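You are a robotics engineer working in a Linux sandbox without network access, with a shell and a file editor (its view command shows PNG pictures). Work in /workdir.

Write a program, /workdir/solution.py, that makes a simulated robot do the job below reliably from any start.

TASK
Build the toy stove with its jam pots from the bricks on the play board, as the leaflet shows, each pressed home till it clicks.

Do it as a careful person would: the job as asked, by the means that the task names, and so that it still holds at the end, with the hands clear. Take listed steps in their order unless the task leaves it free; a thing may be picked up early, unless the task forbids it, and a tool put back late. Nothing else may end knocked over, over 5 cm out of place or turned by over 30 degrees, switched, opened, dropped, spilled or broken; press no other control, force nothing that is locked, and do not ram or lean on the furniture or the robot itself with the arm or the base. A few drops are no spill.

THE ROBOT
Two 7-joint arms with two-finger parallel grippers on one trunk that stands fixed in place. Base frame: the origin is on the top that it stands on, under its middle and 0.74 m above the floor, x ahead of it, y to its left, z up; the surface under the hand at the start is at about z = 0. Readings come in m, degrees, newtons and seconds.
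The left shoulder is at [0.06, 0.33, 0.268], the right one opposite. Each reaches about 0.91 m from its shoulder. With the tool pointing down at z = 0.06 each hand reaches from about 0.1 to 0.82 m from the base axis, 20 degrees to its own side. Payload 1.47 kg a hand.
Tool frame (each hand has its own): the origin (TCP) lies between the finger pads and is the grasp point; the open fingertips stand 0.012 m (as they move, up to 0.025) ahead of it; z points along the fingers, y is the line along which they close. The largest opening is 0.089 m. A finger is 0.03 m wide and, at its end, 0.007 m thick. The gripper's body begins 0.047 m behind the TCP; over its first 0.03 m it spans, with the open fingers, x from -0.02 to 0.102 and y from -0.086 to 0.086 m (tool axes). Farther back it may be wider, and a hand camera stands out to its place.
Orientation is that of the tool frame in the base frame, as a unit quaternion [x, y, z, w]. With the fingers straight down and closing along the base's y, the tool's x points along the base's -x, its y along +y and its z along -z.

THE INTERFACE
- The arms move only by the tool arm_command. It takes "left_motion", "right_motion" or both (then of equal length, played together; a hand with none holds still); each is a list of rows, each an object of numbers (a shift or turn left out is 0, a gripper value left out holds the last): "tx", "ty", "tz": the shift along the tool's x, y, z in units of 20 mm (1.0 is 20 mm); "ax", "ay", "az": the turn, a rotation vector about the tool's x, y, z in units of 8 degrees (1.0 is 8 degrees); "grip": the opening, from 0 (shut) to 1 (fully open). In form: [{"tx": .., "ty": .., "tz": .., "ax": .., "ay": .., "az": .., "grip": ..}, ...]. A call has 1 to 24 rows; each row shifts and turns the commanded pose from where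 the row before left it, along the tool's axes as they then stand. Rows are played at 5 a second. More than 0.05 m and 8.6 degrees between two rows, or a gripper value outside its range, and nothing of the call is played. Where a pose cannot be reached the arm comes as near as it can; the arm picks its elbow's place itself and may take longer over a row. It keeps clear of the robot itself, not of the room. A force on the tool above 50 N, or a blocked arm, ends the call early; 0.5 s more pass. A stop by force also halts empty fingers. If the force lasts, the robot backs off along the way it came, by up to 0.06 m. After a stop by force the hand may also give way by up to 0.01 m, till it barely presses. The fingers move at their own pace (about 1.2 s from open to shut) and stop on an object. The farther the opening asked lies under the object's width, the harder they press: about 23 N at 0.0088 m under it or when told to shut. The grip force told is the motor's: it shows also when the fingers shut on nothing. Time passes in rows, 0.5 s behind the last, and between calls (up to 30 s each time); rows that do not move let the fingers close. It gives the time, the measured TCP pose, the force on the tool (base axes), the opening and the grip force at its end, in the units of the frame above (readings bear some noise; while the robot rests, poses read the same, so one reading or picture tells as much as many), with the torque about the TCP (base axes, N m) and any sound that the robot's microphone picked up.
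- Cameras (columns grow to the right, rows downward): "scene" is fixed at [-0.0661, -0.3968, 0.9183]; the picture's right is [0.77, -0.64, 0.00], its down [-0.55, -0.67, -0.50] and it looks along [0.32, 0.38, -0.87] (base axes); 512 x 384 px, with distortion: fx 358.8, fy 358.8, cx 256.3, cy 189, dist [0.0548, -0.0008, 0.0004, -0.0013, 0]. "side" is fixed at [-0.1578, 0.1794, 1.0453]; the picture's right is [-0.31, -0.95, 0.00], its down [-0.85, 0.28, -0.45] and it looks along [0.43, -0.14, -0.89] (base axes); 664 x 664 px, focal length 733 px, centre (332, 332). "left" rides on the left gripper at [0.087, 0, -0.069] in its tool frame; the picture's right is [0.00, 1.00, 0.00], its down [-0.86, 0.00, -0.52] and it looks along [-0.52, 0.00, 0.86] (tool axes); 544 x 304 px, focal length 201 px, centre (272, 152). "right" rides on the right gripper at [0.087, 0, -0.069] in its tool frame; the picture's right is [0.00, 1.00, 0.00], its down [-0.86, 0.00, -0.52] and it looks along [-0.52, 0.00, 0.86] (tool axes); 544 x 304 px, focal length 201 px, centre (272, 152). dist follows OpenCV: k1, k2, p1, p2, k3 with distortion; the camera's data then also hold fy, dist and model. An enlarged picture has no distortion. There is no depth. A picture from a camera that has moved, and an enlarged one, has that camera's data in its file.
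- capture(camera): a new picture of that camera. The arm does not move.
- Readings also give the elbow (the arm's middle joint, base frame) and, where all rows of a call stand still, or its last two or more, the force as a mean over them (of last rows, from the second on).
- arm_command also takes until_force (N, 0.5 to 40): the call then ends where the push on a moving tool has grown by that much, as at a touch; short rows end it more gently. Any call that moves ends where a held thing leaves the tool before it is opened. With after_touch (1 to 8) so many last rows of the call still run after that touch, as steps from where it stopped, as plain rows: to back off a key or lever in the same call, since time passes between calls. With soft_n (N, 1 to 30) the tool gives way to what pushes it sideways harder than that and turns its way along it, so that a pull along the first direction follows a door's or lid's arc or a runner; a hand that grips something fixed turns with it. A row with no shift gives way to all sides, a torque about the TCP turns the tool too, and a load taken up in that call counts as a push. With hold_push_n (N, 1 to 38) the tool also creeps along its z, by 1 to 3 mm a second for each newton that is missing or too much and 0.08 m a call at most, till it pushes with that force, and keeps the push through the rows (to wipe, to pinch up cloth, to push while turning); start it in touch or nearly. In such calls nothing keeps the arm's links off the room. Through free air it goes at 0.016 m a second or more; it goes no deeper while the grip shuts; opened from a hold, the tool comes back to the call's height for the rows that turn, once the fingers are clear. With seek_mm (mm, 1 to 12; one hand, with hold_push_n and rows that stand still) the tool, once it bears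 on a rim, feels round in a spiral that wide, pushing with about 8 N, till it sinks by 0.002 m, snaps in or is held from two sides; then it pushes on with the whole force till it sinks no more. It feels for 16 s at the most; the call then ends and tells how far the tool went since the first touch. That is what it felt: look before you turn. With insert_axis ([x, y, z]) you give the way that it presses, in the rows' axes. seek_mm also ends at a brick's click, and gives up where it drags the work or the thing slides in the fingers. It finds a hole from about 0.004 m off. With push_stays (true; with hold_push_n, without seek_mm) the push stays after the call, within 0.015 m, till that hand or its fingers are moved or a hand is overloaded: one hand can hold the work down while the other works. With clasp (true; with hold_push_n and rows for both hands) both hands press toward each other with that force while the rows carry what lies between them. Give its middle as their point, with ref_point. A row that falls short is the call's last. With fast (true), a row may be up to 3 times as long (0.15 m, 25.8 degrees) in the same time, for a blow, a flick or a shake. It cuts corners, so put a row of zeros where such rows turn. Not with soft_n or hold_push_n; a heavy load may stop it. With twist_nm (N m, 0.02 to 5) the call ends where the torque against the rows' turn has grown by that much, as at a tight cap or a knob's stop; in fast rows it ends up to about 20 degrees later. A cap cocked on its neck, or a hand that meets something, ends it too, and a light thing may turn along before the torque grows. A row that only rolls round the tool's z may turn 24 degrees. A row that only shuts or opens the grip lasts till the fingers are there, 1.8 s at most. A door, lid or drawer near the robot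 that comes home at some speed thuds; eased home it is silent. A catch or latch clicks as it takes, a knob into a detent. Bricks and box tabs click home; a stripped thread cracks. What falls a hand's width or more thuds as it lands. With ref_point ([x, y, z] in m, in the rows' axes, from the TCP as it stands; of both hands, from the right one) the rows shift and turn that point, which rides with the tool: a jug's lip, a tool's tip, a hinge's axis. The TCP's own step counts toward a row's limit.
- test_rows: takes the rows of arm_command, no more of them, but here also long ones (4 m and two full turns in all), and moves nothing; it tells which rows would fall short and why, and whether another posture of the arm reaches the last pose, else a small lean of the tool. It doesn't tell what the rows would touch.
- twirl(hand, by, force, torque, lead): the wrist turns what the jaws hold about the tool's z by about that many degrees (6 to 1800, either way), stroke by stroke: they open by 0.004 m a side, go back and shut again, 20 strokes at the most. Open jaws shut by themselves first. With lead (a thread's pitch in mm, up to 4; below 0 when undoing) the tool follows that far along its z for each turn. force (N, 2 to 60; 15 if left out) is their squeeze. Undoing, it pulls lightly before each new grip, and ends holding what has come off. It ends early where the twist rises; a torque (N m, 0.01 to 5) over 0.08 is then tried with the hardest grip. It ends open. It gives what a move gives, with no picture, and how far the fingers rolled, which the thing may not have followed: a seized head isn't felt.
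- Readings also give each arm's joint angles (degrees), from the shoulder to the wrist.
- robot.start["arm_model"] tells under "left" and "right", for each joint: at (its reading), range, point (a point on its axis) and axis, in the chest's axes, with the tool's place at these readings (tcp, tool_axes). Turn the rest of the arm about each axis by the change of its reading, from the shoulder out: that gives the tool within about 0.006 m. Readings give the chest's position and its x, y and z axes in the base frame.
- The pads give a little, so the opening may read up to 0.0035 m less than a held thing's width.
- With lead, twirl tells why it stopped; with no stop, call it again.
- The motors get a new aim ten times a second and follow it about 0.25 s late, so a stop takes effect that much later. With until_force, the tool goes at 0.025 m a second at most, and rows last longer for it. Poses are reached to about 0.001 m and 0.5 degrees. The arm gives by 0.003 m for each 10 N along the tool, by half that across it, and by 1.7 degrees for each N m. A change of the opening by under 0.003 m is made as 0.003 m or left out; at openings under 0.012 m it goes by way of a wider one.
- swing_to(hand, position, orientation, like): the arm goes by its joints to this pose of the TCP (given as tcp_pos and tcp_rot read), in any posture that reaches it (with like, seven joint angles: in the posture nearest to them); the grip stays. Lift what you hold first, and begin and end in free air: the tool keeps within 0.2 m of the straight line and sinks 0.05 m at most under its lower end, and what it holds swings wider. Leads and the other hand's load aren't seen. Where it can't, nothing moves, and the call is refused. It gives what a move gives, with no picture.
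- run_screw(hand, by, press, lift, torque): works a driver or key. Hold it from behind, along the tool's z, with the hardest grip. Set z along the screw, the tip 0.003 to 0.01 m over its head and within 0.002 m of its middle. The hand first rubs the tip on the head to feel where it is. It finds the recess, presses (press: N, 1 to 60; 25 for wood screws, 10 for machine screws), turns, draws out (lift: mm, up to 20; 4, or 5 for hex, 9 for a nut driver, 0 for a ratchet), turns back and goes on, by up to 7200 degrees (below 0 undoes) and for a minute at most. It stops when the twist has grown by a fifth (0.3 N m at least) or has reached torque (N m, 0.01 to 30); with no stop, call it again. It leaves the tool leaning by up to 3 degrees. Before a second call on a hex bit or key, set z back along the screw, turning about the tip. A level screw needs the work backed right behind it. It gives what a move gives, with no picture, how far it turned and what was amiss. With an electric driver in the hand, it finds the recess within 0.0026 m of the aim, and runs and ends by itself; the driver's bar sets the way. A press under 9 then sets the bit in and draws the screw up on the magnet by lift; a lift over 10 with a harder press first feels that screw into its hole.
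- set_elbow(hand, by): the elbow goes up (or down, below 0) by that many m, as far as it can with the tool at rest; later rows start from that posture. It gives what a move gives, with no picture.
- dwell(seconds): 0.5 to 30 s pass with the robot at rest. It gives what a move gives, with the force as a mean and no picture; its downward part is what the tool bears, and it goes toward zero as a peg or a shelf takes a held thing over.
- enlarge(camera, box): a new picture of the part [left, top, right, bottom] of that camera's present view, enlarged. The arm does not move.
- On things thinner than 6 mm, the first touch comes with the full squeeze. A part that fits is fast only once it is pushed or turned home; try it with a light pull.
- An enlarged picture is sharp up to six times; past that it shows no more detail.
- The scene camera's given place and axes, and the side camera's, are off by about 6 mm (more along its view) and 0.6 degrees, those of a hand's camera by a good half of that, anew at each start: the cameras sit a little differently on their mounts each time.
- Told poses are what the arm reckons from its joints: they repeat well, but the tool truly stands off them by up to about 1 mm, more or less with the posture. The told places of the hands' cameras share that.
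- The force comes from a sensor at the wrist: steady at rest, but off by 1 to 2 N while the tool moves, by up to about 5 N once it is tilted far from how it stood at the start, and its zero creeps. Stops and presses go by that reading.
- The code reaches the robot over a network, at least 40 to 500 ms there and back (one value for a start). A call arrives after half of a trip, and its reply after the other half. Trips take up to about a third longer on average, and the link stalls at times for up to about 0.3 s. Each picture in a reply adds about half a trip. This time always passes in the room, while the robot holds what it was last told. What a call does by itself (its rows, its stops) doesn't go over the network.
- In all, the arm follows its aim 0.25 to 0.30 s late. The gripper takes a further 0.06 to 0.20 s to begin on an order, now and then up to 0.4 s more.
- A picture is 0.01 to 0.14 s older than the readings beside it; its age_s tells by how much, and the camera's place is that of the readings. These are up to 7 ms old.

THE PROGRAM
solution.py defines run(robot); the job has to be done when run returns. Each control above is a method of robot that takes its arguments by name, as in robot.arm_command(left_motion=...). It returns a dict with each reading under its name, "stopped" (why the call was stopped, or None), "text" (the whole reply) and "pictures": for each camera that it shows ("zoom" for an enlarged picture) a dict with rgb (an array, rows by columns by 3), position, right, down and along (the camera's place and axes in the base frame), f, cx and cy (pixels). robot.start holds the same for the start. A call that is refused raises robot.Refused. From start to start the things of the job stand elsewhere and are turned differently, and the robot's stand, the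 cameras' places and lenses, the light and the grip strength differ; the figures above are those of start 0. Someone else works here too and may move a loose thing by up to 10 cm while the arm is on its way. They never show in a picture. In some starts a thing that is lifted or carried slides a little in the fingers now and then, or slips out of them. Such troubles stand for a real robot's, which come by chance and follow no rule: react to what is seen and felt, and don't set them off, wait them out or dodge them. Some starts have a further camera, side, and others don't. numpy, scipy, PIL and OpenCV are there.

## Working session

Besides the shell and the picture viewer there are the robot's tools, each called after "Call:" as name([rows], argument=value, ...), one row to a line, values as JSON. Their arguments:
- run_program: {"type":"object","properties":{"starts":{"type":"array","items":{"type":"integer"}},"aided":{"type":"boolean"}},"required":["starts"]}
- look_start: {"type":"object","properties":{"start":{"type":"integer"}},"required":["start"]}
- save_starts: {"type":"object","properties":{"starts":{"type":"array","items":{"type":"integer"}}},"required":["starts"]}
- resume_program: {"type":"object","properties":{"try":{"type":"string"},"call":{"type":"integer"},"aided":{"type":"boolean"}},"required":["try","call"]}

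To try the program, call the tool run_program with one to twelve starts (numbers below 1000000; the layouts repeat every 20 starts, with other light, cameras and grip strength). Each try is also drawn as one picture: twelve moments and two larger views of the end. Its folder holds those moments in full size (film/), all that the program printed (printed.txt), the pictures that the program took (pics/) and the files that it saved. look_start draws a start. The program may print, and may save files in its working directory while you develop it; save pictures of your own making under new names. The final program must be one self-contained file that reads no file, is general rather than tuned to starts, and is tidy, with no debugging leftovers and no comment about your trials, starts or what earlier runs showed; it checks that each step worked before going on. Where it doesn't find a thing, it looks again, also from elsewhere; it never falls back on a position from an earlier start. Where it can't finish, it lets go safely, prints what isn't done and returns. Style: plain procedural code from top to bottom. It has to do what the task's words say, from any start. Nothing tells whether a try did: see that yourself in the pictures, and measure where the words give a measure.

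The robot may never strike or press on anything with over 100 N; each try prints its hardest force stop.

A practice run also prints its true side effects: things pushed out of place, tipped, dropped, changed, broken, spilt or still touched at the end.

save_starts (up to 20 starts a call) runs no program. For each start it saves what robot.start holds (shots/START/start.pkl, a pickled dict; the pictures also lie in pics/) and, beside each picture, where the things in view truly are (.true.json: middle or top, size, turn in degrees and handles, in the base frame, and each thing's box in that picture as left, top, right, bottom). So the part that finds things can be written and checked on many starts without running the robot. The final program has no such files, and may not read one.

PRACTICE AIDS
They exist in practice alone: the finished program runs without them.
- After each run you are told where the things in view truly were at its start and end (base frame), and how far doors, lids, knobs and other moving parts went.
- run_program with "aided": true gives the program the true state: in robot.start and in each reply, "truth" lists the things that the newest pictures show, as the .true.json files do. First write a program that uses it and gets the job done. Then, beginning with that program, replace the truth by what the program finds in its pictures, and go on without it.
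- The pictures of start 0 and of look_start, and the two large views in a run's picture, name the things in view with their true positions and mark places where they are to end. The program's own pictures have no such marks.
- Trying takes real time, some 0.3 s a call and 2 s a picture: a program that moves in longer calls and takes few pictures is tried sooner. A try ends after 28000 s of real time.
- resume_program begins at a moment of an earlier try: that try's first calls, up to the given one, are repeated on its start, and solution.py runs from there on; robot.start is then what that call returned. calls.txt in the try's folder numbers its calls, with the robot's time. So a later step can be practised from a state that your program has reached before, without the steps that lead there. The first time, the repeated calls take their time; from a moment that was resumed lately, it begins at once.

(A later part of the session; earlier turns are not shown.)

```bash
cd /workdir && cat src/h_hand.py
```

```text
# ---------------------------------------------------------------- taking bricks and pressing them home

ON_TOP = 0.0036
HOVER = 0.008


def holding(job, hand, hold):
    return -0.006 < width_of(job, hand) - hold["width"] < 0.003


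def feel_to(job, hand, poses):
    """Move gently; false if the tool meets something on the way."""
    return move(job, hand, poses, 0.0045, until_force=6)


def back_out(job, hand, distance=0.05):
    move(job, hand, [tool_pose(job, hand) @ pose((0, 0, -distance))])


def pick_up(job, plan):
    """Go over a brick, look at it once more, take it and lift it."""
    hand, brick, hold = plan["hand"], plan["brick"], plan["hold"]
    take_turn(job, hand)
    hover = plan["tool"] @ pose((0, 0, -0.06))
    if not travel(job, hand, hover, hold["width"] + 2 * MARGIN, beyond=[plan["tool"]]):
        job["tried"].append((hand, plan["tool"]))
        return False
    seen = look_again(job, hand, brick)
    if seen is None or kind_of(seen) != kind_of(brick):
        return False
    change = inverse(brick["T"]) @ seen["T"]
    log(job, "  again", fmt(change))  #D
    if brick["shape"] == "small round brick":
        change = change @ spin("z", -heading(change[:3, 0]))
    if norm(change[:3, 3]) > 0.004 or norm(turn_of(change)) > np.radians(8):
        return False
    T = brick["T"] @ change
    tool = T @ inverse(hold["H"])
    move(job, hand, [tool @ pose((0, 0, -0.04))])
    feel_to(job, hand, [tool])
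    if norm(tool_pose(job, hand)[:3, 3] - tool[:3, 3]) < 0.002:
        hold["H"] = inverse(tool_pose(job, hand)) @ T
        set_width(job, hand, 0)
        if holding(job, hand, hold):
            job["held"][hand] = dict(hold, colour=seen["colour"], light=seen["light"])
            if not over_plate(job, T[:2, 3]) or comes_away(job, hand):
                forget(job, seen)
                move(job, hand, [raised(tool_pose(job, hand), tool[2, 3] + 0.03)])
                return True
            del job["held"][hand]
        set_width(job, hand, min(max(width_of(job, hand), hold["width"]) + 2 * MARGIN, OPENING))
    move(job, hand, [tool @ pose((0, 0, -0.06))])
    still = look_again(job, hand, seen)
    if still and norm(still["T"][:3, 3] - T[:3, 3]) < 0.003:
        job["tried"].append((hand, tool))
    return False


def measure_hold(job, hand, view=None):
    """Find how the brick sits between the fingers, where it may have slid or turned."""
    hold, tool = job["held"][hand], tool_pose(job, hand)
    shape, parts = hold["shape"], alone(hold["shape"])
    view = view or look(job, hand, middle_of(shape, tool @ hold["H"]), 0.03 + 2 * half_size(shape).max())
    pads = pose((0, 0, tip_reach(hold["width"]) - 0.005))

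    def fit(guesses, reach):
        T = search(view, parts, [tool @ H for H in guesses], reach, view["fingers"])[0][1]
        return refine([view], parts, T, view["fingers"], (T, (0.002, 0.002, 0.002, 0.05, 0.05, 0.1)))

    T, quality = fit([hold["H"]], 0.002)
    if quality < 0.6 or norm((inverse(tool) @ T)[:3, 3] - hold["H"][:3, 3]) > 0.0015:
        yaws = (-12, 0, 12) if shape.startswith("round") else (0,)
        slid = [pose((0, 0, down)) @ pads @ spin("y", pitch) @ inverse(pads) @ hold["H"] @ spin("z", yaw)
                for down in (-0.004, 0, 0.004, 0.008) for pitch in range(-30, 31, 6) for yaw in yaws]
        T, quality = max((T, quality), fit(slid, 0.012), key=lambda result: result[1])
    log(job, "  hold", fmt(inverse(hold["H"]) @ inverse(tool) @ T), "q %.2f" % quality, "H", fmt(inverse(tool) @ T))  #D
    if quality > 0.45:
        hold["H"] = inverse(tool) @ T
    return quality > 0.45


def seating_pose(seat, hold, placing):
    """The tool's pose, turned about as planned, that has the held brick on its seat."""
    turn = heading((placing @ hold["H"])[:3, 0])
    if symmetry(hold["shape"]) >= 90:
        turn -= wrap(turn, symmetry(hold["shape"]))
    return seat @ spin("z", turn) @ inverse(hold["H"])


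def away_from_neighbours(job, step):
    """The direction, in the seat's axes, that leads off the bricks which stand close beside it."""
    points, half = seat_obstacles(job, step), half_size(step[1])[:2]
    points = points[(points[:, 2] > STUD_H + 0.001) & (np.abs(points[:, :2]) < half + 0.002).all(1), :2]
    way = -(np.sign(points) * (np.abs(points) > half)).sum(0)
    way = np.sign(way) * (np.abs(way) > 0.5 * np.abs(way).max())
    return np.array([*way, 0])


def outward(job, hand, distance):
    """A level shift away from the hand's shoulder: the way in which the arm bends when it pushes down."""
    offset = wrist_offset(job, hand, tool_pose(job, hand))
    return pose((*(offset * distance / norm(offset)), 0))


def bear_down(job, hand, force, **options):
    command(job, hand, [{}] * 5, hold_push_n=force, insert_axis=[float(v) for v in -tool_pose(job, hand)[2, :3]], **options)


def push_down(job, hand, home, forces):
    """Go down till the tool touches, then push with one force after another till a brick clicks, giving way sideways,
    and ease off again. home is the tool's height with the brick home. A brick that stays on top of the studs feels
    round for them."""
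    def height():
        return tool_pose(job, hand)[2, 3] - home

    clicks, load = job["clicks"], 0
    touched = not move(job, hand, [above(tool_pose(job, hand), -height() - 0.0025)], 0.0013, until_force=4)
    for force in forces:
        if touched and job["clicks"] <= clicks and height() > -0.0025:
            load = force
            bear_down(job, hand, load, soft_n=1.5)
            if force == forces[0] and 0.003 < height() < 0.006:
                bear_down(job, hand, load, seek_mm=3)
            if height() > ON_TOP:
                break
    while load > 9:
        load = max(load - 9, 9)
        bear_down(job, hand, load, soft_n=1.5)
    if load:
        move(job, hand, [above(outward(job, hand, 0.0022) @ tool_pose(job, hand), 0.0026)])


def comes_away(job, hand):
    """Lift the held brick off the model. If the model isn't seen to stay behind, go back down."""
    tool = tool_pose(job, hand)
    move(job, hand, [above(tool, 0.012)])
    view = look(job, hand, job["plate"][:3, 3] + (0, 0, 0.02), 0.16)
    plate = fit_plate(job, view, job["plate"], 0.008, heights=(0, 0.006, 0.012), blockers=held_solids(job, hand))
    if plate is not None and plate[2, 3] < BOARD + 0.0025:
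        return True
    feel_to(job, hand, [tool])
    return False


def reach_seat(job, hand, step, placing):
    """Carry the brick to a place over its seat, from where the model is seen as it stands now."""
    hold = job["held"][hand]
    height = max(model_top(job) + 0.02 - BOARD - seat_of(step)[2, 3], 0.035)
    for _ in range(3):
        before = job["plate"]
        goal = seating_pose(before @ seat_of(step), hold, placing)
        if strain(job, hand, goal) == np.inf or not travel(job, hand, above(goal, height), load=hold, beyond=[goal]):
            return False
        if not (holding(job, hand, hold) and measure_hold(job, hand) and find_plate(job, hand)):
            return False
        if norm((above(seating_pose(job["plate"] @ seat_of(step), hold, placing), height) - tool_pose(job, hand))[:3, 3]) < 0.02:
            tool = seating_pose(np.eye(4), hold, placing)
            return gap_to_points(tool, boxes_round(hold), seat_obstacles(job, step)) > 0.0008 and tool[2, 2] < -0.9
    return False


def aim_at_seat(job, hand, step, placing, trusting):
    """Lower the held brick to just over its studs and see both in one view: gives the seat's pose, or None.
    If trusting, the last sight of the model will do where this view shows too little of it."""
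    hold, seat = job["held"][hand], seat_of(step)
    goal = seating_pose(job["plate"] @ seat @ pose(0.002 * away_from_neighbours(job, step) + (0, 0, HOVER)), hold, placing)
    move(job, hand, [above(goal, max(tool_pose(job, hand)[2, 3] - goal[2, 3] - 0.004, 0))])
    if not feel_to(job, hand, [goal]) or not holding(job, hand, hold):
        return None
    view = look(job, hand, (job["plate"] @ seat)[:3, 3], 0.11)
    measure_hold(job, hand, view)
    plate = fit_plate(job, view, job["plate"], 0.005, blockers=held_solids(job, hand))
    if plate is None:
        return job["plate"] @ seat if trusting else None
    return plate @ seat


def has_clicked(job):
    """Whether the brick that is now being built in has clicked, and nothing has come loose."""
    return job["clicks"] >= len(job["model"])


def on_its_studs(job, hand, step):
    """Whether the held brick has gone onto its studs, where they are now."""
    view = look(job, hand, (job["plate"] @ seat_of(step))[:3, 3], 0.11)
    measure_hold(job, hand, view)
    plate = fit_plate(job, view, job["plate"], 0.006, blockers=held_solids(job, hand))
    if plate is not None:
        job["plate"] = level_pose(plate, BOARD)
    off = inverse(job["plate"] @ seat_of(step)) @ tool_pose(job, hand) @ job["held"][hand]["H"]
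    log(job, "  sits", fmt(off))  #D
    return off[2, 3] < ON_TOP and norm(off[:2, 3]) < 0.004 and tilt_of(off) < 8


def press_on(job, hand, step, placing, seat):
    """Press the held brick onto its studs. True once it is on them, whether or not it has clicked."""
    hold = job["held"][hand]
    goal = outward(job, hand, -0.00025) @ seating_pose(seat, hold, placing)
    log(job, "  hover", fmt(inverse(seat) @ tool_pose(job, hand) @ hold["H"]))  #D
    if norm((goal - tool_pose(job, hand))[:2, 3]) > 0.005 or tool_pose(job, hand)[2, 3] < goal[2, 3] + 0.004:
        return False
    for height in (0.0054, 0.0068, 0.0054):
        move(job, hand, [above(goal, height)])
        if norm((goal - tool_pose(job, hand))[:2, 3]) < 0.00055:
            break
    log(job, "  before", fmt(inverse(goal @ hold["H"]) @ tool_pose(job, hand) @ hold["H"]))  #D
    push_down(job, hand, goal[2, 3], (13, 18, 22, 26))
    log(job, "  after", has_clicked(job), fmt(inverse(goal @ hold["H"]) @ tool_pose(job, hand) @ hold["H"]))  #D
    return has_clicked(job) or (holding(job, hand, hold) and (on_its_studs(job, hand, step) or not comes_away(job, hand)))


def let_go(job, hand):
    hold = job["held"].pop(hand)
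    set_width(job, hand, hold["width"] + 2 * MARGIN)
    return hold


def viewpoints(job, hand, shape, T):
    """Poses over a brick at the model from which the hand's camera sees it, the best first."""
    place, options = pushed_out(job, hand, np.array([*T[:2, 3], model_top(job) + 0.06])), []
    for yaw in range(0, 360, 30):
        tool = downward(place, yaw)
        options.append((effort(job, hand, tool) + 10 * share_hidden(job, shape, T, (tool @ job["mount"][hand])[:3, 3]), tool))
    return [tool for _, tool in by_cost(options)]


def stands_proud(job, hand, step):
    """By how much a step's brick stands above its seat; None if it isn't there."""
    shape, seat = step[1], seat_of(step)
    view = look(job, hand, middle_of(shape, job["plate"] @ seat), 0.12)
    plate = fit_plate(job, view, job["plate"], 0.006, blockers=solids_of(shape, job["plate"] @ seat))
    if plate is None:
        return None
    job["plate"] = level_pose(plate, BOARD)
    blockers = view["fingers"] + [body_solid(part, plate @ P) for part, P in job["model"]]
    T = search(view, alone(shape), [above(plate @ seat, lift) for lift in (0, 0.002)], 0.001, blockers)[0][1]
    T, quality = refine([view], alone(shape), T, blockers, (plate @ seat, (0.00005, 0.00005, 0.004, 0.03, 0.03, 0.01)))
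    log(job, "  proud", fmt(inverse(plate @ seat) @ T), "q %.2f" % quality)  #D
    foot = half_size(shape) * [(1, 1, 0), (1, -1, 0), (-1, 1, 0), (-1, -1, 0)]
    if quality < 0.5 or share_hidden(job, shape, job["plate"] @ seat, view["T"][:3, 3]) > 0.5:
        return None
    return apply(inverse(plate @ seat) @ T, foot)[:, 2].max()


def pressing_pose(job, hand, step):
    """Where the shut fingertips bear on the middle of a step's brick, as nearly as its neighbours let them."""
    seat, obstacles, options = job["plate"] @ seat_of(step), seat_obstacles(job, step), []
    top = SHAPES[step[1]][2] + STUD_H
    obstacles = obstacles[(np.abs(obstacles) > (*half_size(step[1])[:2] + PLAY, top + PLAY)).any(1)]
    for yaw, offset in product(range(0, 360, 15), (0, -0.004, 0.004, -0.008, 0.008)):
        tool = downward((0, 0, top + tip_reach(0)), yaw) @ pose((offset, 0, 0))
        turn = norm(turn_of(inverse(tool_pose(job, hand)) @ seat @ tool))
        options.append((effort(job, hand, seat @ tool) + turn + 200 * abs(offset), {"tool": tool}))
    best = cheapest(options, lambda option: shortfall(
        gap_to_points(above(option["tool"], -0.001), gripper_boxes(0, 0), obstacles), 0.001, 0.004))
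    return best and seat @ best["tool"]


def press_with_tips(job, hand, step):
    """Press a brick that sits on its studs with the shut fingertips."""
    tool = pressing_pose(job, hand, step)
    if tool is not None and travel(job, hand, above(tool, 0.03), 0.04):
        set_width(job, hand, 0)
        if feel_to(job, hand, [above(tool, 0.006)]):
            push_down(job, hand, tool[2, 3], (16, 22, 27, 32, 38))
        move(job, hand, [above(tool, 0.04)])
        set_width(job, hand, 0.05)


def inspect(job, hand, step):
    """By how much a step's brick stands above its seat, seen from here or from a better place; None if it isn't there."""
    proud = stands_proud(job, hand, step)
    for tool in viewpoints(job, hand, step[1], job["plate"] @ seat_of(step))[:3]:
        if proud is None and travel(job, hand, tool, 0.07) and find_plate(job, hand):
            proud = stands_proud(job, hand, step)
    return proud


def press_home(job, hand, step):
    """See that the brick on a step's seat is home, and press it till it is. If it isn't, it counts as loose."""
    proud = inspect(job, hand, step)
    for _ in range(3):
        if proud is not None and (proud > 0.0012 or not has_clicked(job)):
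            press_with_tips(job, hand, step)
            proud = inspect(job, hand, step)
    if has_clicked(job) if proud is None else proud < 0.0012:
        return True
    look_again(job, hand, {"colour": step[0], "shape": step[1], "T": above(job["plate"] @ seat_of(step), proud or STUD_H)})
    return False


def make_fast(job):
    """If a brick of the model was heard to come loose, press on one after another till it clicks again."""
    built, hand = STEPS[:len(job["model"]) - 1], job["busy"]
    for step in reversed(built):
        if job["clicks"] < len(built) and pressing_pose(job, hand, step) is not None and find_plate(job, hand):
            log(job, "MAKE FAST", step)  #D
            press_with_tips(job, hand, step)
    job["clicks"] = len(built)


def fit_on(job, hand, step, placing):
    """Build the held brick in."""
    for attempt in range(4):
        if not reach_seat(job, hand, step, placing):
            break
        seat = aim_at_seat(job, hand, step, placing, attempt > 0)
        if seat is not None and press_on(job, hand, step, placing, seat):
            let_go(job, hand)
            move(job, hand, [above(tool_pose(job, hand), 0.05)])
            return press_home(job, hand, step)
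    return False


def set_down(job, hand, tool):
    """Go toward this pose till the held brick touches, let go of it and see how it lies."""
    feel_to(job, hand, [tool])
    T = tool_pose(job, hand) @ job["held"][hand]["H"]
    hold = let_go(job, hand)
    back_out(job, hand, 0.06)
    look_again(job, hand, dict(hold, T=T))


def put_down(job, hand, step, holds):
    """Set the held brick down on a free spot: on one that suits the step, or else where the hand parks."""
    hold = job["held"][hand]
    move(job, hand, [raised(tool_pose(job, hand), 0.13)])
    for _ in range(6):
        if not holding(job, hand, hold):
            return
        measure_hold(job, hand)
        plan = resting_plan(job, hand, hold, step, holds if step[:2] == kind_of(hold) else ())
        if plan is None:
            break
        job["tried"].append((hand, plan["tool"]))
        if travel(job, hand, above(plan["tool"], 0.025), load=hold, beyond=[plan["tool"]]) and holding(job, hand, hold):
            job["tried"].pop()
            before = hold["H"]
            measure_hold(job, hand)
            return set_down(job, hand, plan["tool"] @ before @ inverse(hold["H"]))
    travel(job, hand, job["parking"][hand], load=hold)
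    set_down(job, hand, above(tool_pose(job, hand), -tool_pose(job, hand)[2, 3]))
```

```bash
cd /workdir && cat src/c_room.py src/e_look.py
```

```text
# ---------------------------------------------------------------- the gripper and the room round it

HANDS = {"left": 1, "right": -1}
OPENING = 0.0889
FINGER = ((0.0, 0.018, 0.007), (0.018, 0.039, 0.0115), (0.039, 0.053, 0.017), (0.053, 0.08, 0.041))
FINGER_HALF = 0.015
HOUSING = (((-0.021, 0, -0.08), (0.0315, 0.05, -0.045)), ((-0.045, 0, -0.295), (0.045, 0.045, -0.077)),
           ((-0.06, 0, -0.13), (-0.035, 0.025, -0.078)), ((0.04, 0, -0.13), (0.112, 0.02, -0.074)),
           ((0.072, 0, -0.08), (0.101, 0.02, -0.062)))
LEAFLET_LEAN = 0.3
CELL = 0.004
CORNER = np.array([-0.05, -0.9])
CELLS = CORNER + CELL * np.dstack(np.mgrid[:225, :470])


def tip_reach(width):
    """How far the fingertips stand ahead of the TCP at this opening."""
    return np.sqrt(0.055 ** 2 - (width / 2 - 0.009) ** 2) - 0.03


def gripper_boxes(closed, opened):
    """Low and high corners, in the tool's axes, of what the gripper's +y half sweeps between two openings."""
    tip = tip_reach(closed)
    fingers = [((-FINGER_HALF, closed / 2, tip - end), (FINGER_HALF, opened / 2 + thick, tip - begin))
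               for begin, end, thick in FINGER]
    return np.array(fingers + list(HOUSING))


def finger_solids(tool, width):
    boxes = gripper_boxes(width, width)[:len(FINGER)]
    return [(tool @ pose((low + high) / 2 * (1, side, 1)), (high - low) / 2 + 0.0006, False)
            for low, high in boxes for side in (1, -1)]


@lru_cache
def surface_points(shape):
    """Points all over a brick, 2 to 3 mm apart."""
    points = []
    for T, half, is_round in solids_of(shape, np.eye(4)):
        lattice = np.stack(np.meshgrid(*[np.linspace(-1, 1, int(2 * h / 0.0028) + 2) for h in half]), -1).reshape(-1, 3)
        lattice = lattice[np.abs(lattice).max(1) == 1]
        if is_round:
            lattice[:, :2] /= np.maximum(norm(lattice[:, :2]), 1)[:, None]
        points.append(apply(T, lattice * half))
    return np.vstack(points)


def built_parts(job):
    return [(shape, job["plate"] @ seat) for shape, seat in job["model"]]


def model_top(job):
    return max(T[2, 3] + SHAPES[shape][2] for shape, T in built_parts(job)) + STUD_H


def over_plate(job, places):
    return (np.abs((places - job["plate"][:2, 3]) @ job["plate"][:2, :2]) < half_size("base plate")[:2]).all(-1)


def model_solids(job):
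    return [body_solid(shape, T) for shape, T in built_parts(job)]


def share_hidden(job, shape, T, eye):
    """How much of a brick the model hides from eye."""
    return hidden(apply(T, visible_edges([(shape, np.eye(4))], T, eye, (), 0.003)[:, :3]), eye, model_solids(job)).mean()


def all_parts(job, skip=()):
    return built_parts(job) + [(brick["shape"], brick["T"]) for brick in job["loose"]
                               if not any(brick is other for other in skip)]


def obstacle_points(job, near, skip=()):
    """Points on the model and on the loose bricks near a place."""
    return np.vstack([np.zeros((0, 3))] + [apply(T, surface_points(shape)) for shape, T in all_parts(job, skip)
                                           if norm(T[:2, 3] - near[:2]) < 0.2])


def cell_value(grid, points):
    index = np.round((np.asarray(points)[..., :2] - CORNER) / CELL).astype(int)
    return grid[np.clip(index[..., 0], 0, grid.shape[0] - 1), np.clip(index[..., 1], 0, grid.shape[1] - 1)]


def gap_to_points(tool, boxes, points):
    x, y, z = tool[:3, :3].T @ (points - tool[:3, 3]).T
    y, gap = np.abs(y), 0.02
    for low, high in boxes:
        near = (z > low[2] - gap) & (z < high[2] + gap) & (y > low[1] - gap) & (y < high[1] + gap)
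        local = np.column_stack([x[near], y[near], z[near]])
        gap = norm(np.maximum(np.maximum(low - local, local - high), 0)).min(initial=gap)
    return gap


def points_on(tool, boxes, layers):
    shares = np.stack(np.meshgrid((0, 0.5, 1), (0, 0.5, 1), np.linspace(0, 1, layers)), -1).reshape(-1, 3)
    points = (boxes[:, None, 0] + shares * (boxes[:, None, 1] - boxes[:, None, 0])).reshape(-1, 3)
    return apply(tool, np.vstack([points, points * (1, -1, 1)]))


def lowest_of(tool, boxes):
    return points_on(tool, boxes, 2)[:, 2].min()


def gap_to_tall_things(job, tool, boxes):
    """What stands behind the board is the leaflet, which leans back."""
    points = points_on(tool, boxes, 5)
    points[:, 0] -= LEAFLET_LEAN * points[:, 2] * (points[:, 0] > job["centre"][0] + 0.15)
    return cell_value(job["room"], points).min()


def gap_to_floor(job, tool, boxes):
    points = points_on(tool, boxes[:1], 2)
    return (points[:, 2] - cell_value(job["floor"], points)).min()


def robot_solids(job, extra):
    """The arms' feet and the camera post."""
    discs = [(job["shoulder"][hand], 0.06) for hand in HANDS] + [((0, 0), 0.05), ((0.045, 0), 0.025)]
    return [(pose((*centre, 0.14)), np.array([radius + extra, radius + extra, 0.15]), True) for centre, radius in discs]


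def disc(radius):
    size = 2 * int(round(radius)) + 1
    return cv2.getStructuringElement(cv2.MORPH_ELLIPSE, (size, size))


def footprints(job):
    """The cells under the model and under the loose bricks."""
    mask = np.zeros(CELLS.shape[:2], np.uint8)
    for shape, T in all_parts(job):
        outline = np.int32(np.round((apply(T, surface_points(shape))[:, :2] - CORNER) / CELL))[:, ::-1]
        cv2.fillConvexPoly(mask, cv2.convexHull(np.ascontiguousarray(outline)), 1)
    return mask > 0


def update_room(job):
    """Work out the floor's height and the distance to the nearest tall thing from all that was seen so far.
    Each cell is judged by the views that look down on it most steeply. Things at the sides may have a rim that
    overhangs."""
    labels, count = ndimage.label(cv2.morphologyEx(np.uint8(job["board"]), cv2.MORPH_OPEN, disc(2)))
    board = np.zeros(labels.shape, np.uint8)
    if count:
        largest = labels == 1 + np.bincount(labels.ravel())[1:].argmax()
        cv2.fillConvexPoly(board, cv2.convexHull(cv2.findNonZero(np.uint8(largest))), 1)
    job["floor"] = BOARD * cv2.dilate(board, disc(1))
    covered = np.uint8((job["slant of bare"] > job["slant of seen"] + 0.25) & ~footprints(job) & (board == 0))
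    core = cv2.morphologyEx(covered, cv2.MORPH_OPEN, disc(0.034 / CELL))
    tall = (cv2.dilate(core, disc(0.016 / CELL)) & cv2.morphologyEx(covered, cv2.MORPH_OPEN, disc(0.01 / CELL))) > 0
    tall = cv2.dilate(np.uint8(tall), np.ones((1, 9), np.uint8)) > 0
    for T, half, _ in robot_solids(job, 0):
        tall |= norm(CELLS - T[:2, 3]) < half[0]
    job["room"] = ndimage.distance_transform_edt(~tall) * CELL


# ---------------------------------------------------------------- looking

UNSURE_HEIGHTS = np.arange(-5, 6) * 0.003


def look(job, hand, point=None, span=None):
    """A view from a hand's camera: all of it, or enlarged to a height of span (m) round a point."""
    if point is None:
        picture = listen(job, job["robot"].capture(camera=hand))["pictures"][hand]
    else:
        lens = dict(job["lens"][hand], T=tool_pose(job, hand) @ job["mount"][hand] @ job["correction"][hand])
        half = lens["size"] / 2 * np.clip(span / pixel_size(lens, point) / lens["size"][1], 1 / 6, 1)
        middle = np.clip(project(lens, point), half, lens["size"] - half)
        box = [float(v) for v in (*(middle - half), *(middle + half))]
        picture = listen(job, job["robot"].enlarge(camera=hand, box=box))["pictures"]["zoom"]
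    view = make_view(picture, job["correction"][hand])
    view["fingers"] = finger_solids(tool_pose(job, hand), width_of(job, hand))
    view["hand"] = hand
    keep(job, view)  #D
    return view


def pixel_grid(view):
    return np.dstack(np.meshgrid(*map(np.arange, view["size"])))


def silhouette(view, solids):
    mask = np.zeros(view["size"][::-1], np.uint8)
    angles = np.arange(24) * np.pi / 12
    for T, half, is_round in solids:
        ring = np.column_stack([np.cos(angles), np.sin(angles)]) if is_round else [(1, 1), (1, -1), (-1, 1), (-1, -1)]
        points = apply(T, np.array([(x, y, z) for x, y in ring for z in (-1, 1)]) * half)
        if (apply(inverse(view["T"]), points)[:, 2] > 0.005).all():
            cv2.fillConvexPoly(mask, cv2.convexHull(np.int32(np.round(project(view, points)))), 1)
    return mask


def learn_tones(job, view):
    """The board's tone, from round the base plate, and the table's, for this camera."""
    places = on_level(view, pixel_grid(view), BOARD)
    outside = (np.abs(apply(inverse(job["plate"]), places)[..., :2]) - half_size("base plate")[:2]).max(-1)
    board = np.median(view["tone"][(outside > 0.015) & (outside < 0.07) & (places[..., 0] > job["plate"][0, 3])], 0)
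    warm = (view["tone"][..., 0] > board[0] + 0.5) & (view["tone"][..., 2] > board[2] - 0.7) & (outside < 0.35)
    job["tones"][view["hand"]] = board, np.median(view["tone"][warm], 0) if warm.any() else board + (0.7, 0.03, 0)


def bare_ground(job, view):
    """The pixels that show the board, and those that show the board or the table."""
    board, table = job["tones"][view["hand"]]
    warmth, greenness, light = (view["tone"] - board).transpose(2, 0, 1)
    warmth = warmth / (table[0] - board[0])
    plain = (np.abs(greenness - np.clip(warmth, 0, 1) * (table[1] - board[1])) < 0.075) & (light > -1.15)
    on_board, on_table = plain & (np.abs(warmth) < 0.2), plain & (warmth > 0.72) & (warmth < 1.4)
    seam = cv2.dilate(np.uint8(on_board), disc(3)) & cv2.dilate(np.uint8(on_table), disc(3))
    return on_board, cv2.medianBlur(np.uint8(on_board | on_table | (plain & (seam > 0))), 3) > 0


def search(view, parts, guesses, reach, blockers=()):
    """The poses that the guesses slide to, with their weight of evidence, the best first."""
    found = []
    for T in guesses:
        rows = visible_edges(parts, T, view["T"][:3, 3], blockers, 0.0012)
        score, T = slide_search(view, rows, T, reach)
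        found.append(((score - 0.2) * np.sqrt(len(rows)), T))
    return sorted(found, key=lambda entry: -entry[0])


def outline_error(job, view, T, blockers):
    """The share of the base plate's area by which its green disagrees with this pose, glare aside."""
    inside = silhouette(view, [body_solid("base plate", T)])
    covered = silhouette(view, [body_solid(shape, T @ seat) for shape, seat in job["model"][1:]] + list(blockers))
    near = silhouette(view, [(T, half_size("base plate") + (0.03, 0.03, 0), False)])
    margin = disc(0.004 / pixel_size(view, T[:3, 3]))
    counted = (near > 0) & (cv2.dilate(covered, margin) == 0)
    within, beyond = counted & (cv2.erode(inside, margin) > 0), counted & (cv2.dilate(inside, margin) == 0)
    if not within.any() or not beyond.any():
        return 1.0
    warmth, greenness, light = (view["tone"] - np.percentile(view["tone"][beyond], 35, axis=0)).transpose(2, 0, 1)
    pale = (greenness < 0.03) & (light < np.percentile(light[beyond], 80) + 0.05)
    return (pale[within].sum() + ((greenness > 0.2) & (warmth < 0.7))[beyond].sum()) / within.sum()


def nearer_and_farther(view, T, heights):
    """The pose moved along the line of sight by each of these heights."""
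    way = view["T"][:3, 3] - T[:3, 3]
    return [pose(way / way[2] * height) @ T for height in heights]


def fit_plate(job, view, guess, reach, turns=(0,), heights=(0,), blockers=()):
    """The pose of the base plate, with all that is built on it, near a guess; None if it isn't there.
    The studs give the grid, and the outline helps to tell which of its places is the right one."""
    model, blockers = job["model"], view["fingers"] + list(blockers)
    T = search(view, model, [guess @ spin("z", turn) for turn in turns], reach, blockers)[0][1]
    T = search(view, model, nearer_and_farther(view, T, heights), 0.006, blockers)[0][1]
    places, fits = [T], []
    if outline_error(job, view, T, blockers) > 0.03:
        quarter = -90 * np.sign(wrap(heading(T[:3, 0]) - heading(guess[:3, 0])))
        others = [T @ pose((i * PITCH, j * PITCH, 0)) @ spin("z", turn) for turn in sorted({0, quarter}, key=abs)
                  for i in (0, -1, 1, -2, 2) for j in (0, -1, 1, -2, 2)][1:]
        places += sorted(others, key=lambda place: outline_error(job, view, place, blockers))[:2]
    for T in places:
        if len(turns) > 1 or norm(T[:3, 3] - guess[:3, 3]) > 0.003:
            T = search(view, model, [T @ spin("z", turn) for turn in (-3, -1.5, 0, 1.5, 3)], 0.005, blockers)[0][1]
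        T, quality = refine([view], model, T, blockers, (T, (0.01, 0.01, 0.004, 0.02, 0.02, 0.1)))
        error, unmoved = outline_error(job, view, T, blockers), norm(T[:3, 3] - guess[:3, 3]) < 0.004
        fits.append((quality - error + 0.05 * unmoved, error < 0.15 or (unmoved and len(turns) == 1), T))
        log(job, "  plate", fmt(T), "q %.2f outline %.3f" % (quality, error))  #D
    merit, in_outline, T = max(fits, key=lambda fit: fit[0])
    return T if merit > 0.48 and in_outline else None


def spot_plate(job, hand):
    """Look for the base plate anywhere in this hand's view."""
    wide = look(job, hand)
    greenness = wide["tone"][..., 1]
    mask = np.uint8(greenness > np.median(greenness) + 0.11) & (1 - silhouette(wide, wide["fingers"]))
    labels, count = ndimage.label(cv2.dilate(cv2.morphologyEx(mask, cv2.MORPH_OPEN, disc(1)), disc(3)))
    patches = []
    for label in range(1, count + 1):
        pixels = np.argwhere((labels == label) & (mask > 0))[:, ::-1]
        middle, sides, _ = cv2.minAreaRect(np.float32(on_level(wide, pixels, BOARD + FLAT)[:, :2]))
        patches.append((abs(max(sides) - 8 * PITCH) + abs(min(sides) - 6 * PITCH), middle))
    for misfit, middle in sorted(patches)[:3]:
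        if misfit < 0.09 and norm(middle) < 0.7:
            guess = pose((*middle, BOARD)) @ spin("z", heading(job["plate"][:3, 0]))
            view = look(job, hand, guess[:3, 3] + (0, 0, 0.02), 0.2)
            T = fit_plate(job, view, guess, 0.035, range(-45, 46, 3), UNSURE_HEIGHTS, held_solids(job, hand))
            if T is not None:
                job["plate"] = level_pose(T, BOARD)
                if hand not in job["tones"]:
                    learn_tones(job, wide)
                return True
    return False


def held_solids(job, hand):
    hold = job["held"].get(hand)
    return solids_of(hold["shape"], tool_pose(job, hand) @ hold["H"]) if hold else []


def find_plate(job, hand):
    """Bring the base plate's pose up to date. It is loose: if it has been moved, look for it from higher up."""
    view = look(job, hand, job["plate"][:3, 3] + (0, 0, 0.02), 0.16)
    T = fit_plate(job, view, job["plate"], 0.012, blockers=held_solids(job, hand))
    if T is not None:
        job["plate"] = level_pose(T, BOARD)
        return True
    for shift, roll in ((0, 180), (0.04, 100), (0.04, 260), (0.12, 180)):
        place = pushed_out(job, hand, np.array([*job["plate"][:2, 3] + (shift, 0), LOOKOUT]))
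        tool = downward(place, heading(place[:2] - job["shoulder"][hand]) + roll)
        if travel(job, hand, tool, load=job["held"].get(hand)) and spot_plate(job, hand):
            return True
    return False


def level_pose(T, z):
    return pose((*T[:2, 3], z)) @ spin("z", heading(T[:3, 0]))


def calibrate(job, hand):
    """Find how the hand's camera really sits, from views of the base plate at several turns of the wrist."""
    sightings, plate = [], job["plate"]
    bearing = heading(plate[:2, 3] - job["shoulder"][hand])
    rolls = (290, 220, 140, 70) if wrist_roll(job, hand, tool_pose(job, hand)) > 180 else (70, 140, 220, 290)
    for roll, height in zip(rolls, (0.17, 0.12, 0.12, 0.17)):
        position = (downward((*plate[:2, 3], height), bearing + roll) @ pose((-0.02, 0, 0)))[:3, 3]
        if sweep(job, hand, downward(pushed_out(job, hand, position), bearing + roll)):
            view = look(job, hand, plate[:3, 3], 0.16)
            T = fit_plate(job, view, plate, 0.015, heights=UNSURE_HEIGHTS)
            if T is not None:
                sightings.append((view["told"], inverse(view["T"]) @ T))
    corners = half_size("base plate") * [(1, 1, 2), (1, -1, 2), (-1, 1, 2), (-1, -1, 2)]

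    def errors(x):
        truth = apply(pose((x[6], x[7], 0)) @ plate @ spin("z", x[8]), corners)
        misses = [apply(told @ pose(x[:3], x[3:6]) @ seen, corners) - truth for told, seen in sightings]
        return np.concatenate([np.ravel(misses), 0.05 * x[:3], 0.03 * x[3:6]])

    if len(sightings) < 3:
        return False
    x = least_squares(errors, np.zeros(9), x_scale=[0.001] * 3 + [0.01] * 3 + [0.001, 0.001, 1]).x
    log(job, "calibration", hand, fmt(pose(x[:3], x[3:6])), "worst %.2f" % (1000 * np.abs(errors(x)[:-6]).max()))  #D
    if np.abs(errors(x)[:-6]).max() > 0.002:
        return False
    job["correction"][hand] = pose(x[:3], x[3:6])
    job["plate"] = pose((x[6], x[7], 0)) @ plate @ spin("z", x[8])
    return True


def map_view(job, view, on_board, bare):
    """Enter what a whole view shows of the table into the map."""
    eye = view["T"][:3, 3]
    points = np.dstack([CELLS, np.full(CELLS.shape[:2], BOARD / 2)])
    pixels, slant = project(view, points), norm(CELLS - eye[:2]) / eye[2]
    seen = in_picture(view, pixels, 1) & (slant < 2.2)
    seen &= sample(cv2.dilate(silhouette(view, view["fingers"]), disc(5)), pixels) == 0
    seen[seen] = ~hidden(points[seen], eye, robot_solids(job, 0.006))
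    job["slant of seen"] = np.where(seen, np.minimum(job["slant of seen"], slant), job["slant of seen"])
    free = seen & (sample(np.float32(bare), pixels) > 0.5)
    job["slant of bare"] = np.where(free, np.minimum(job["slant of bare"], slant), job["slant of bare"])
    job["board"] |= seen & (slant < 1.2) & (sample(np.float32(on_board), pixels) > 0.5)
    return seen, free
```

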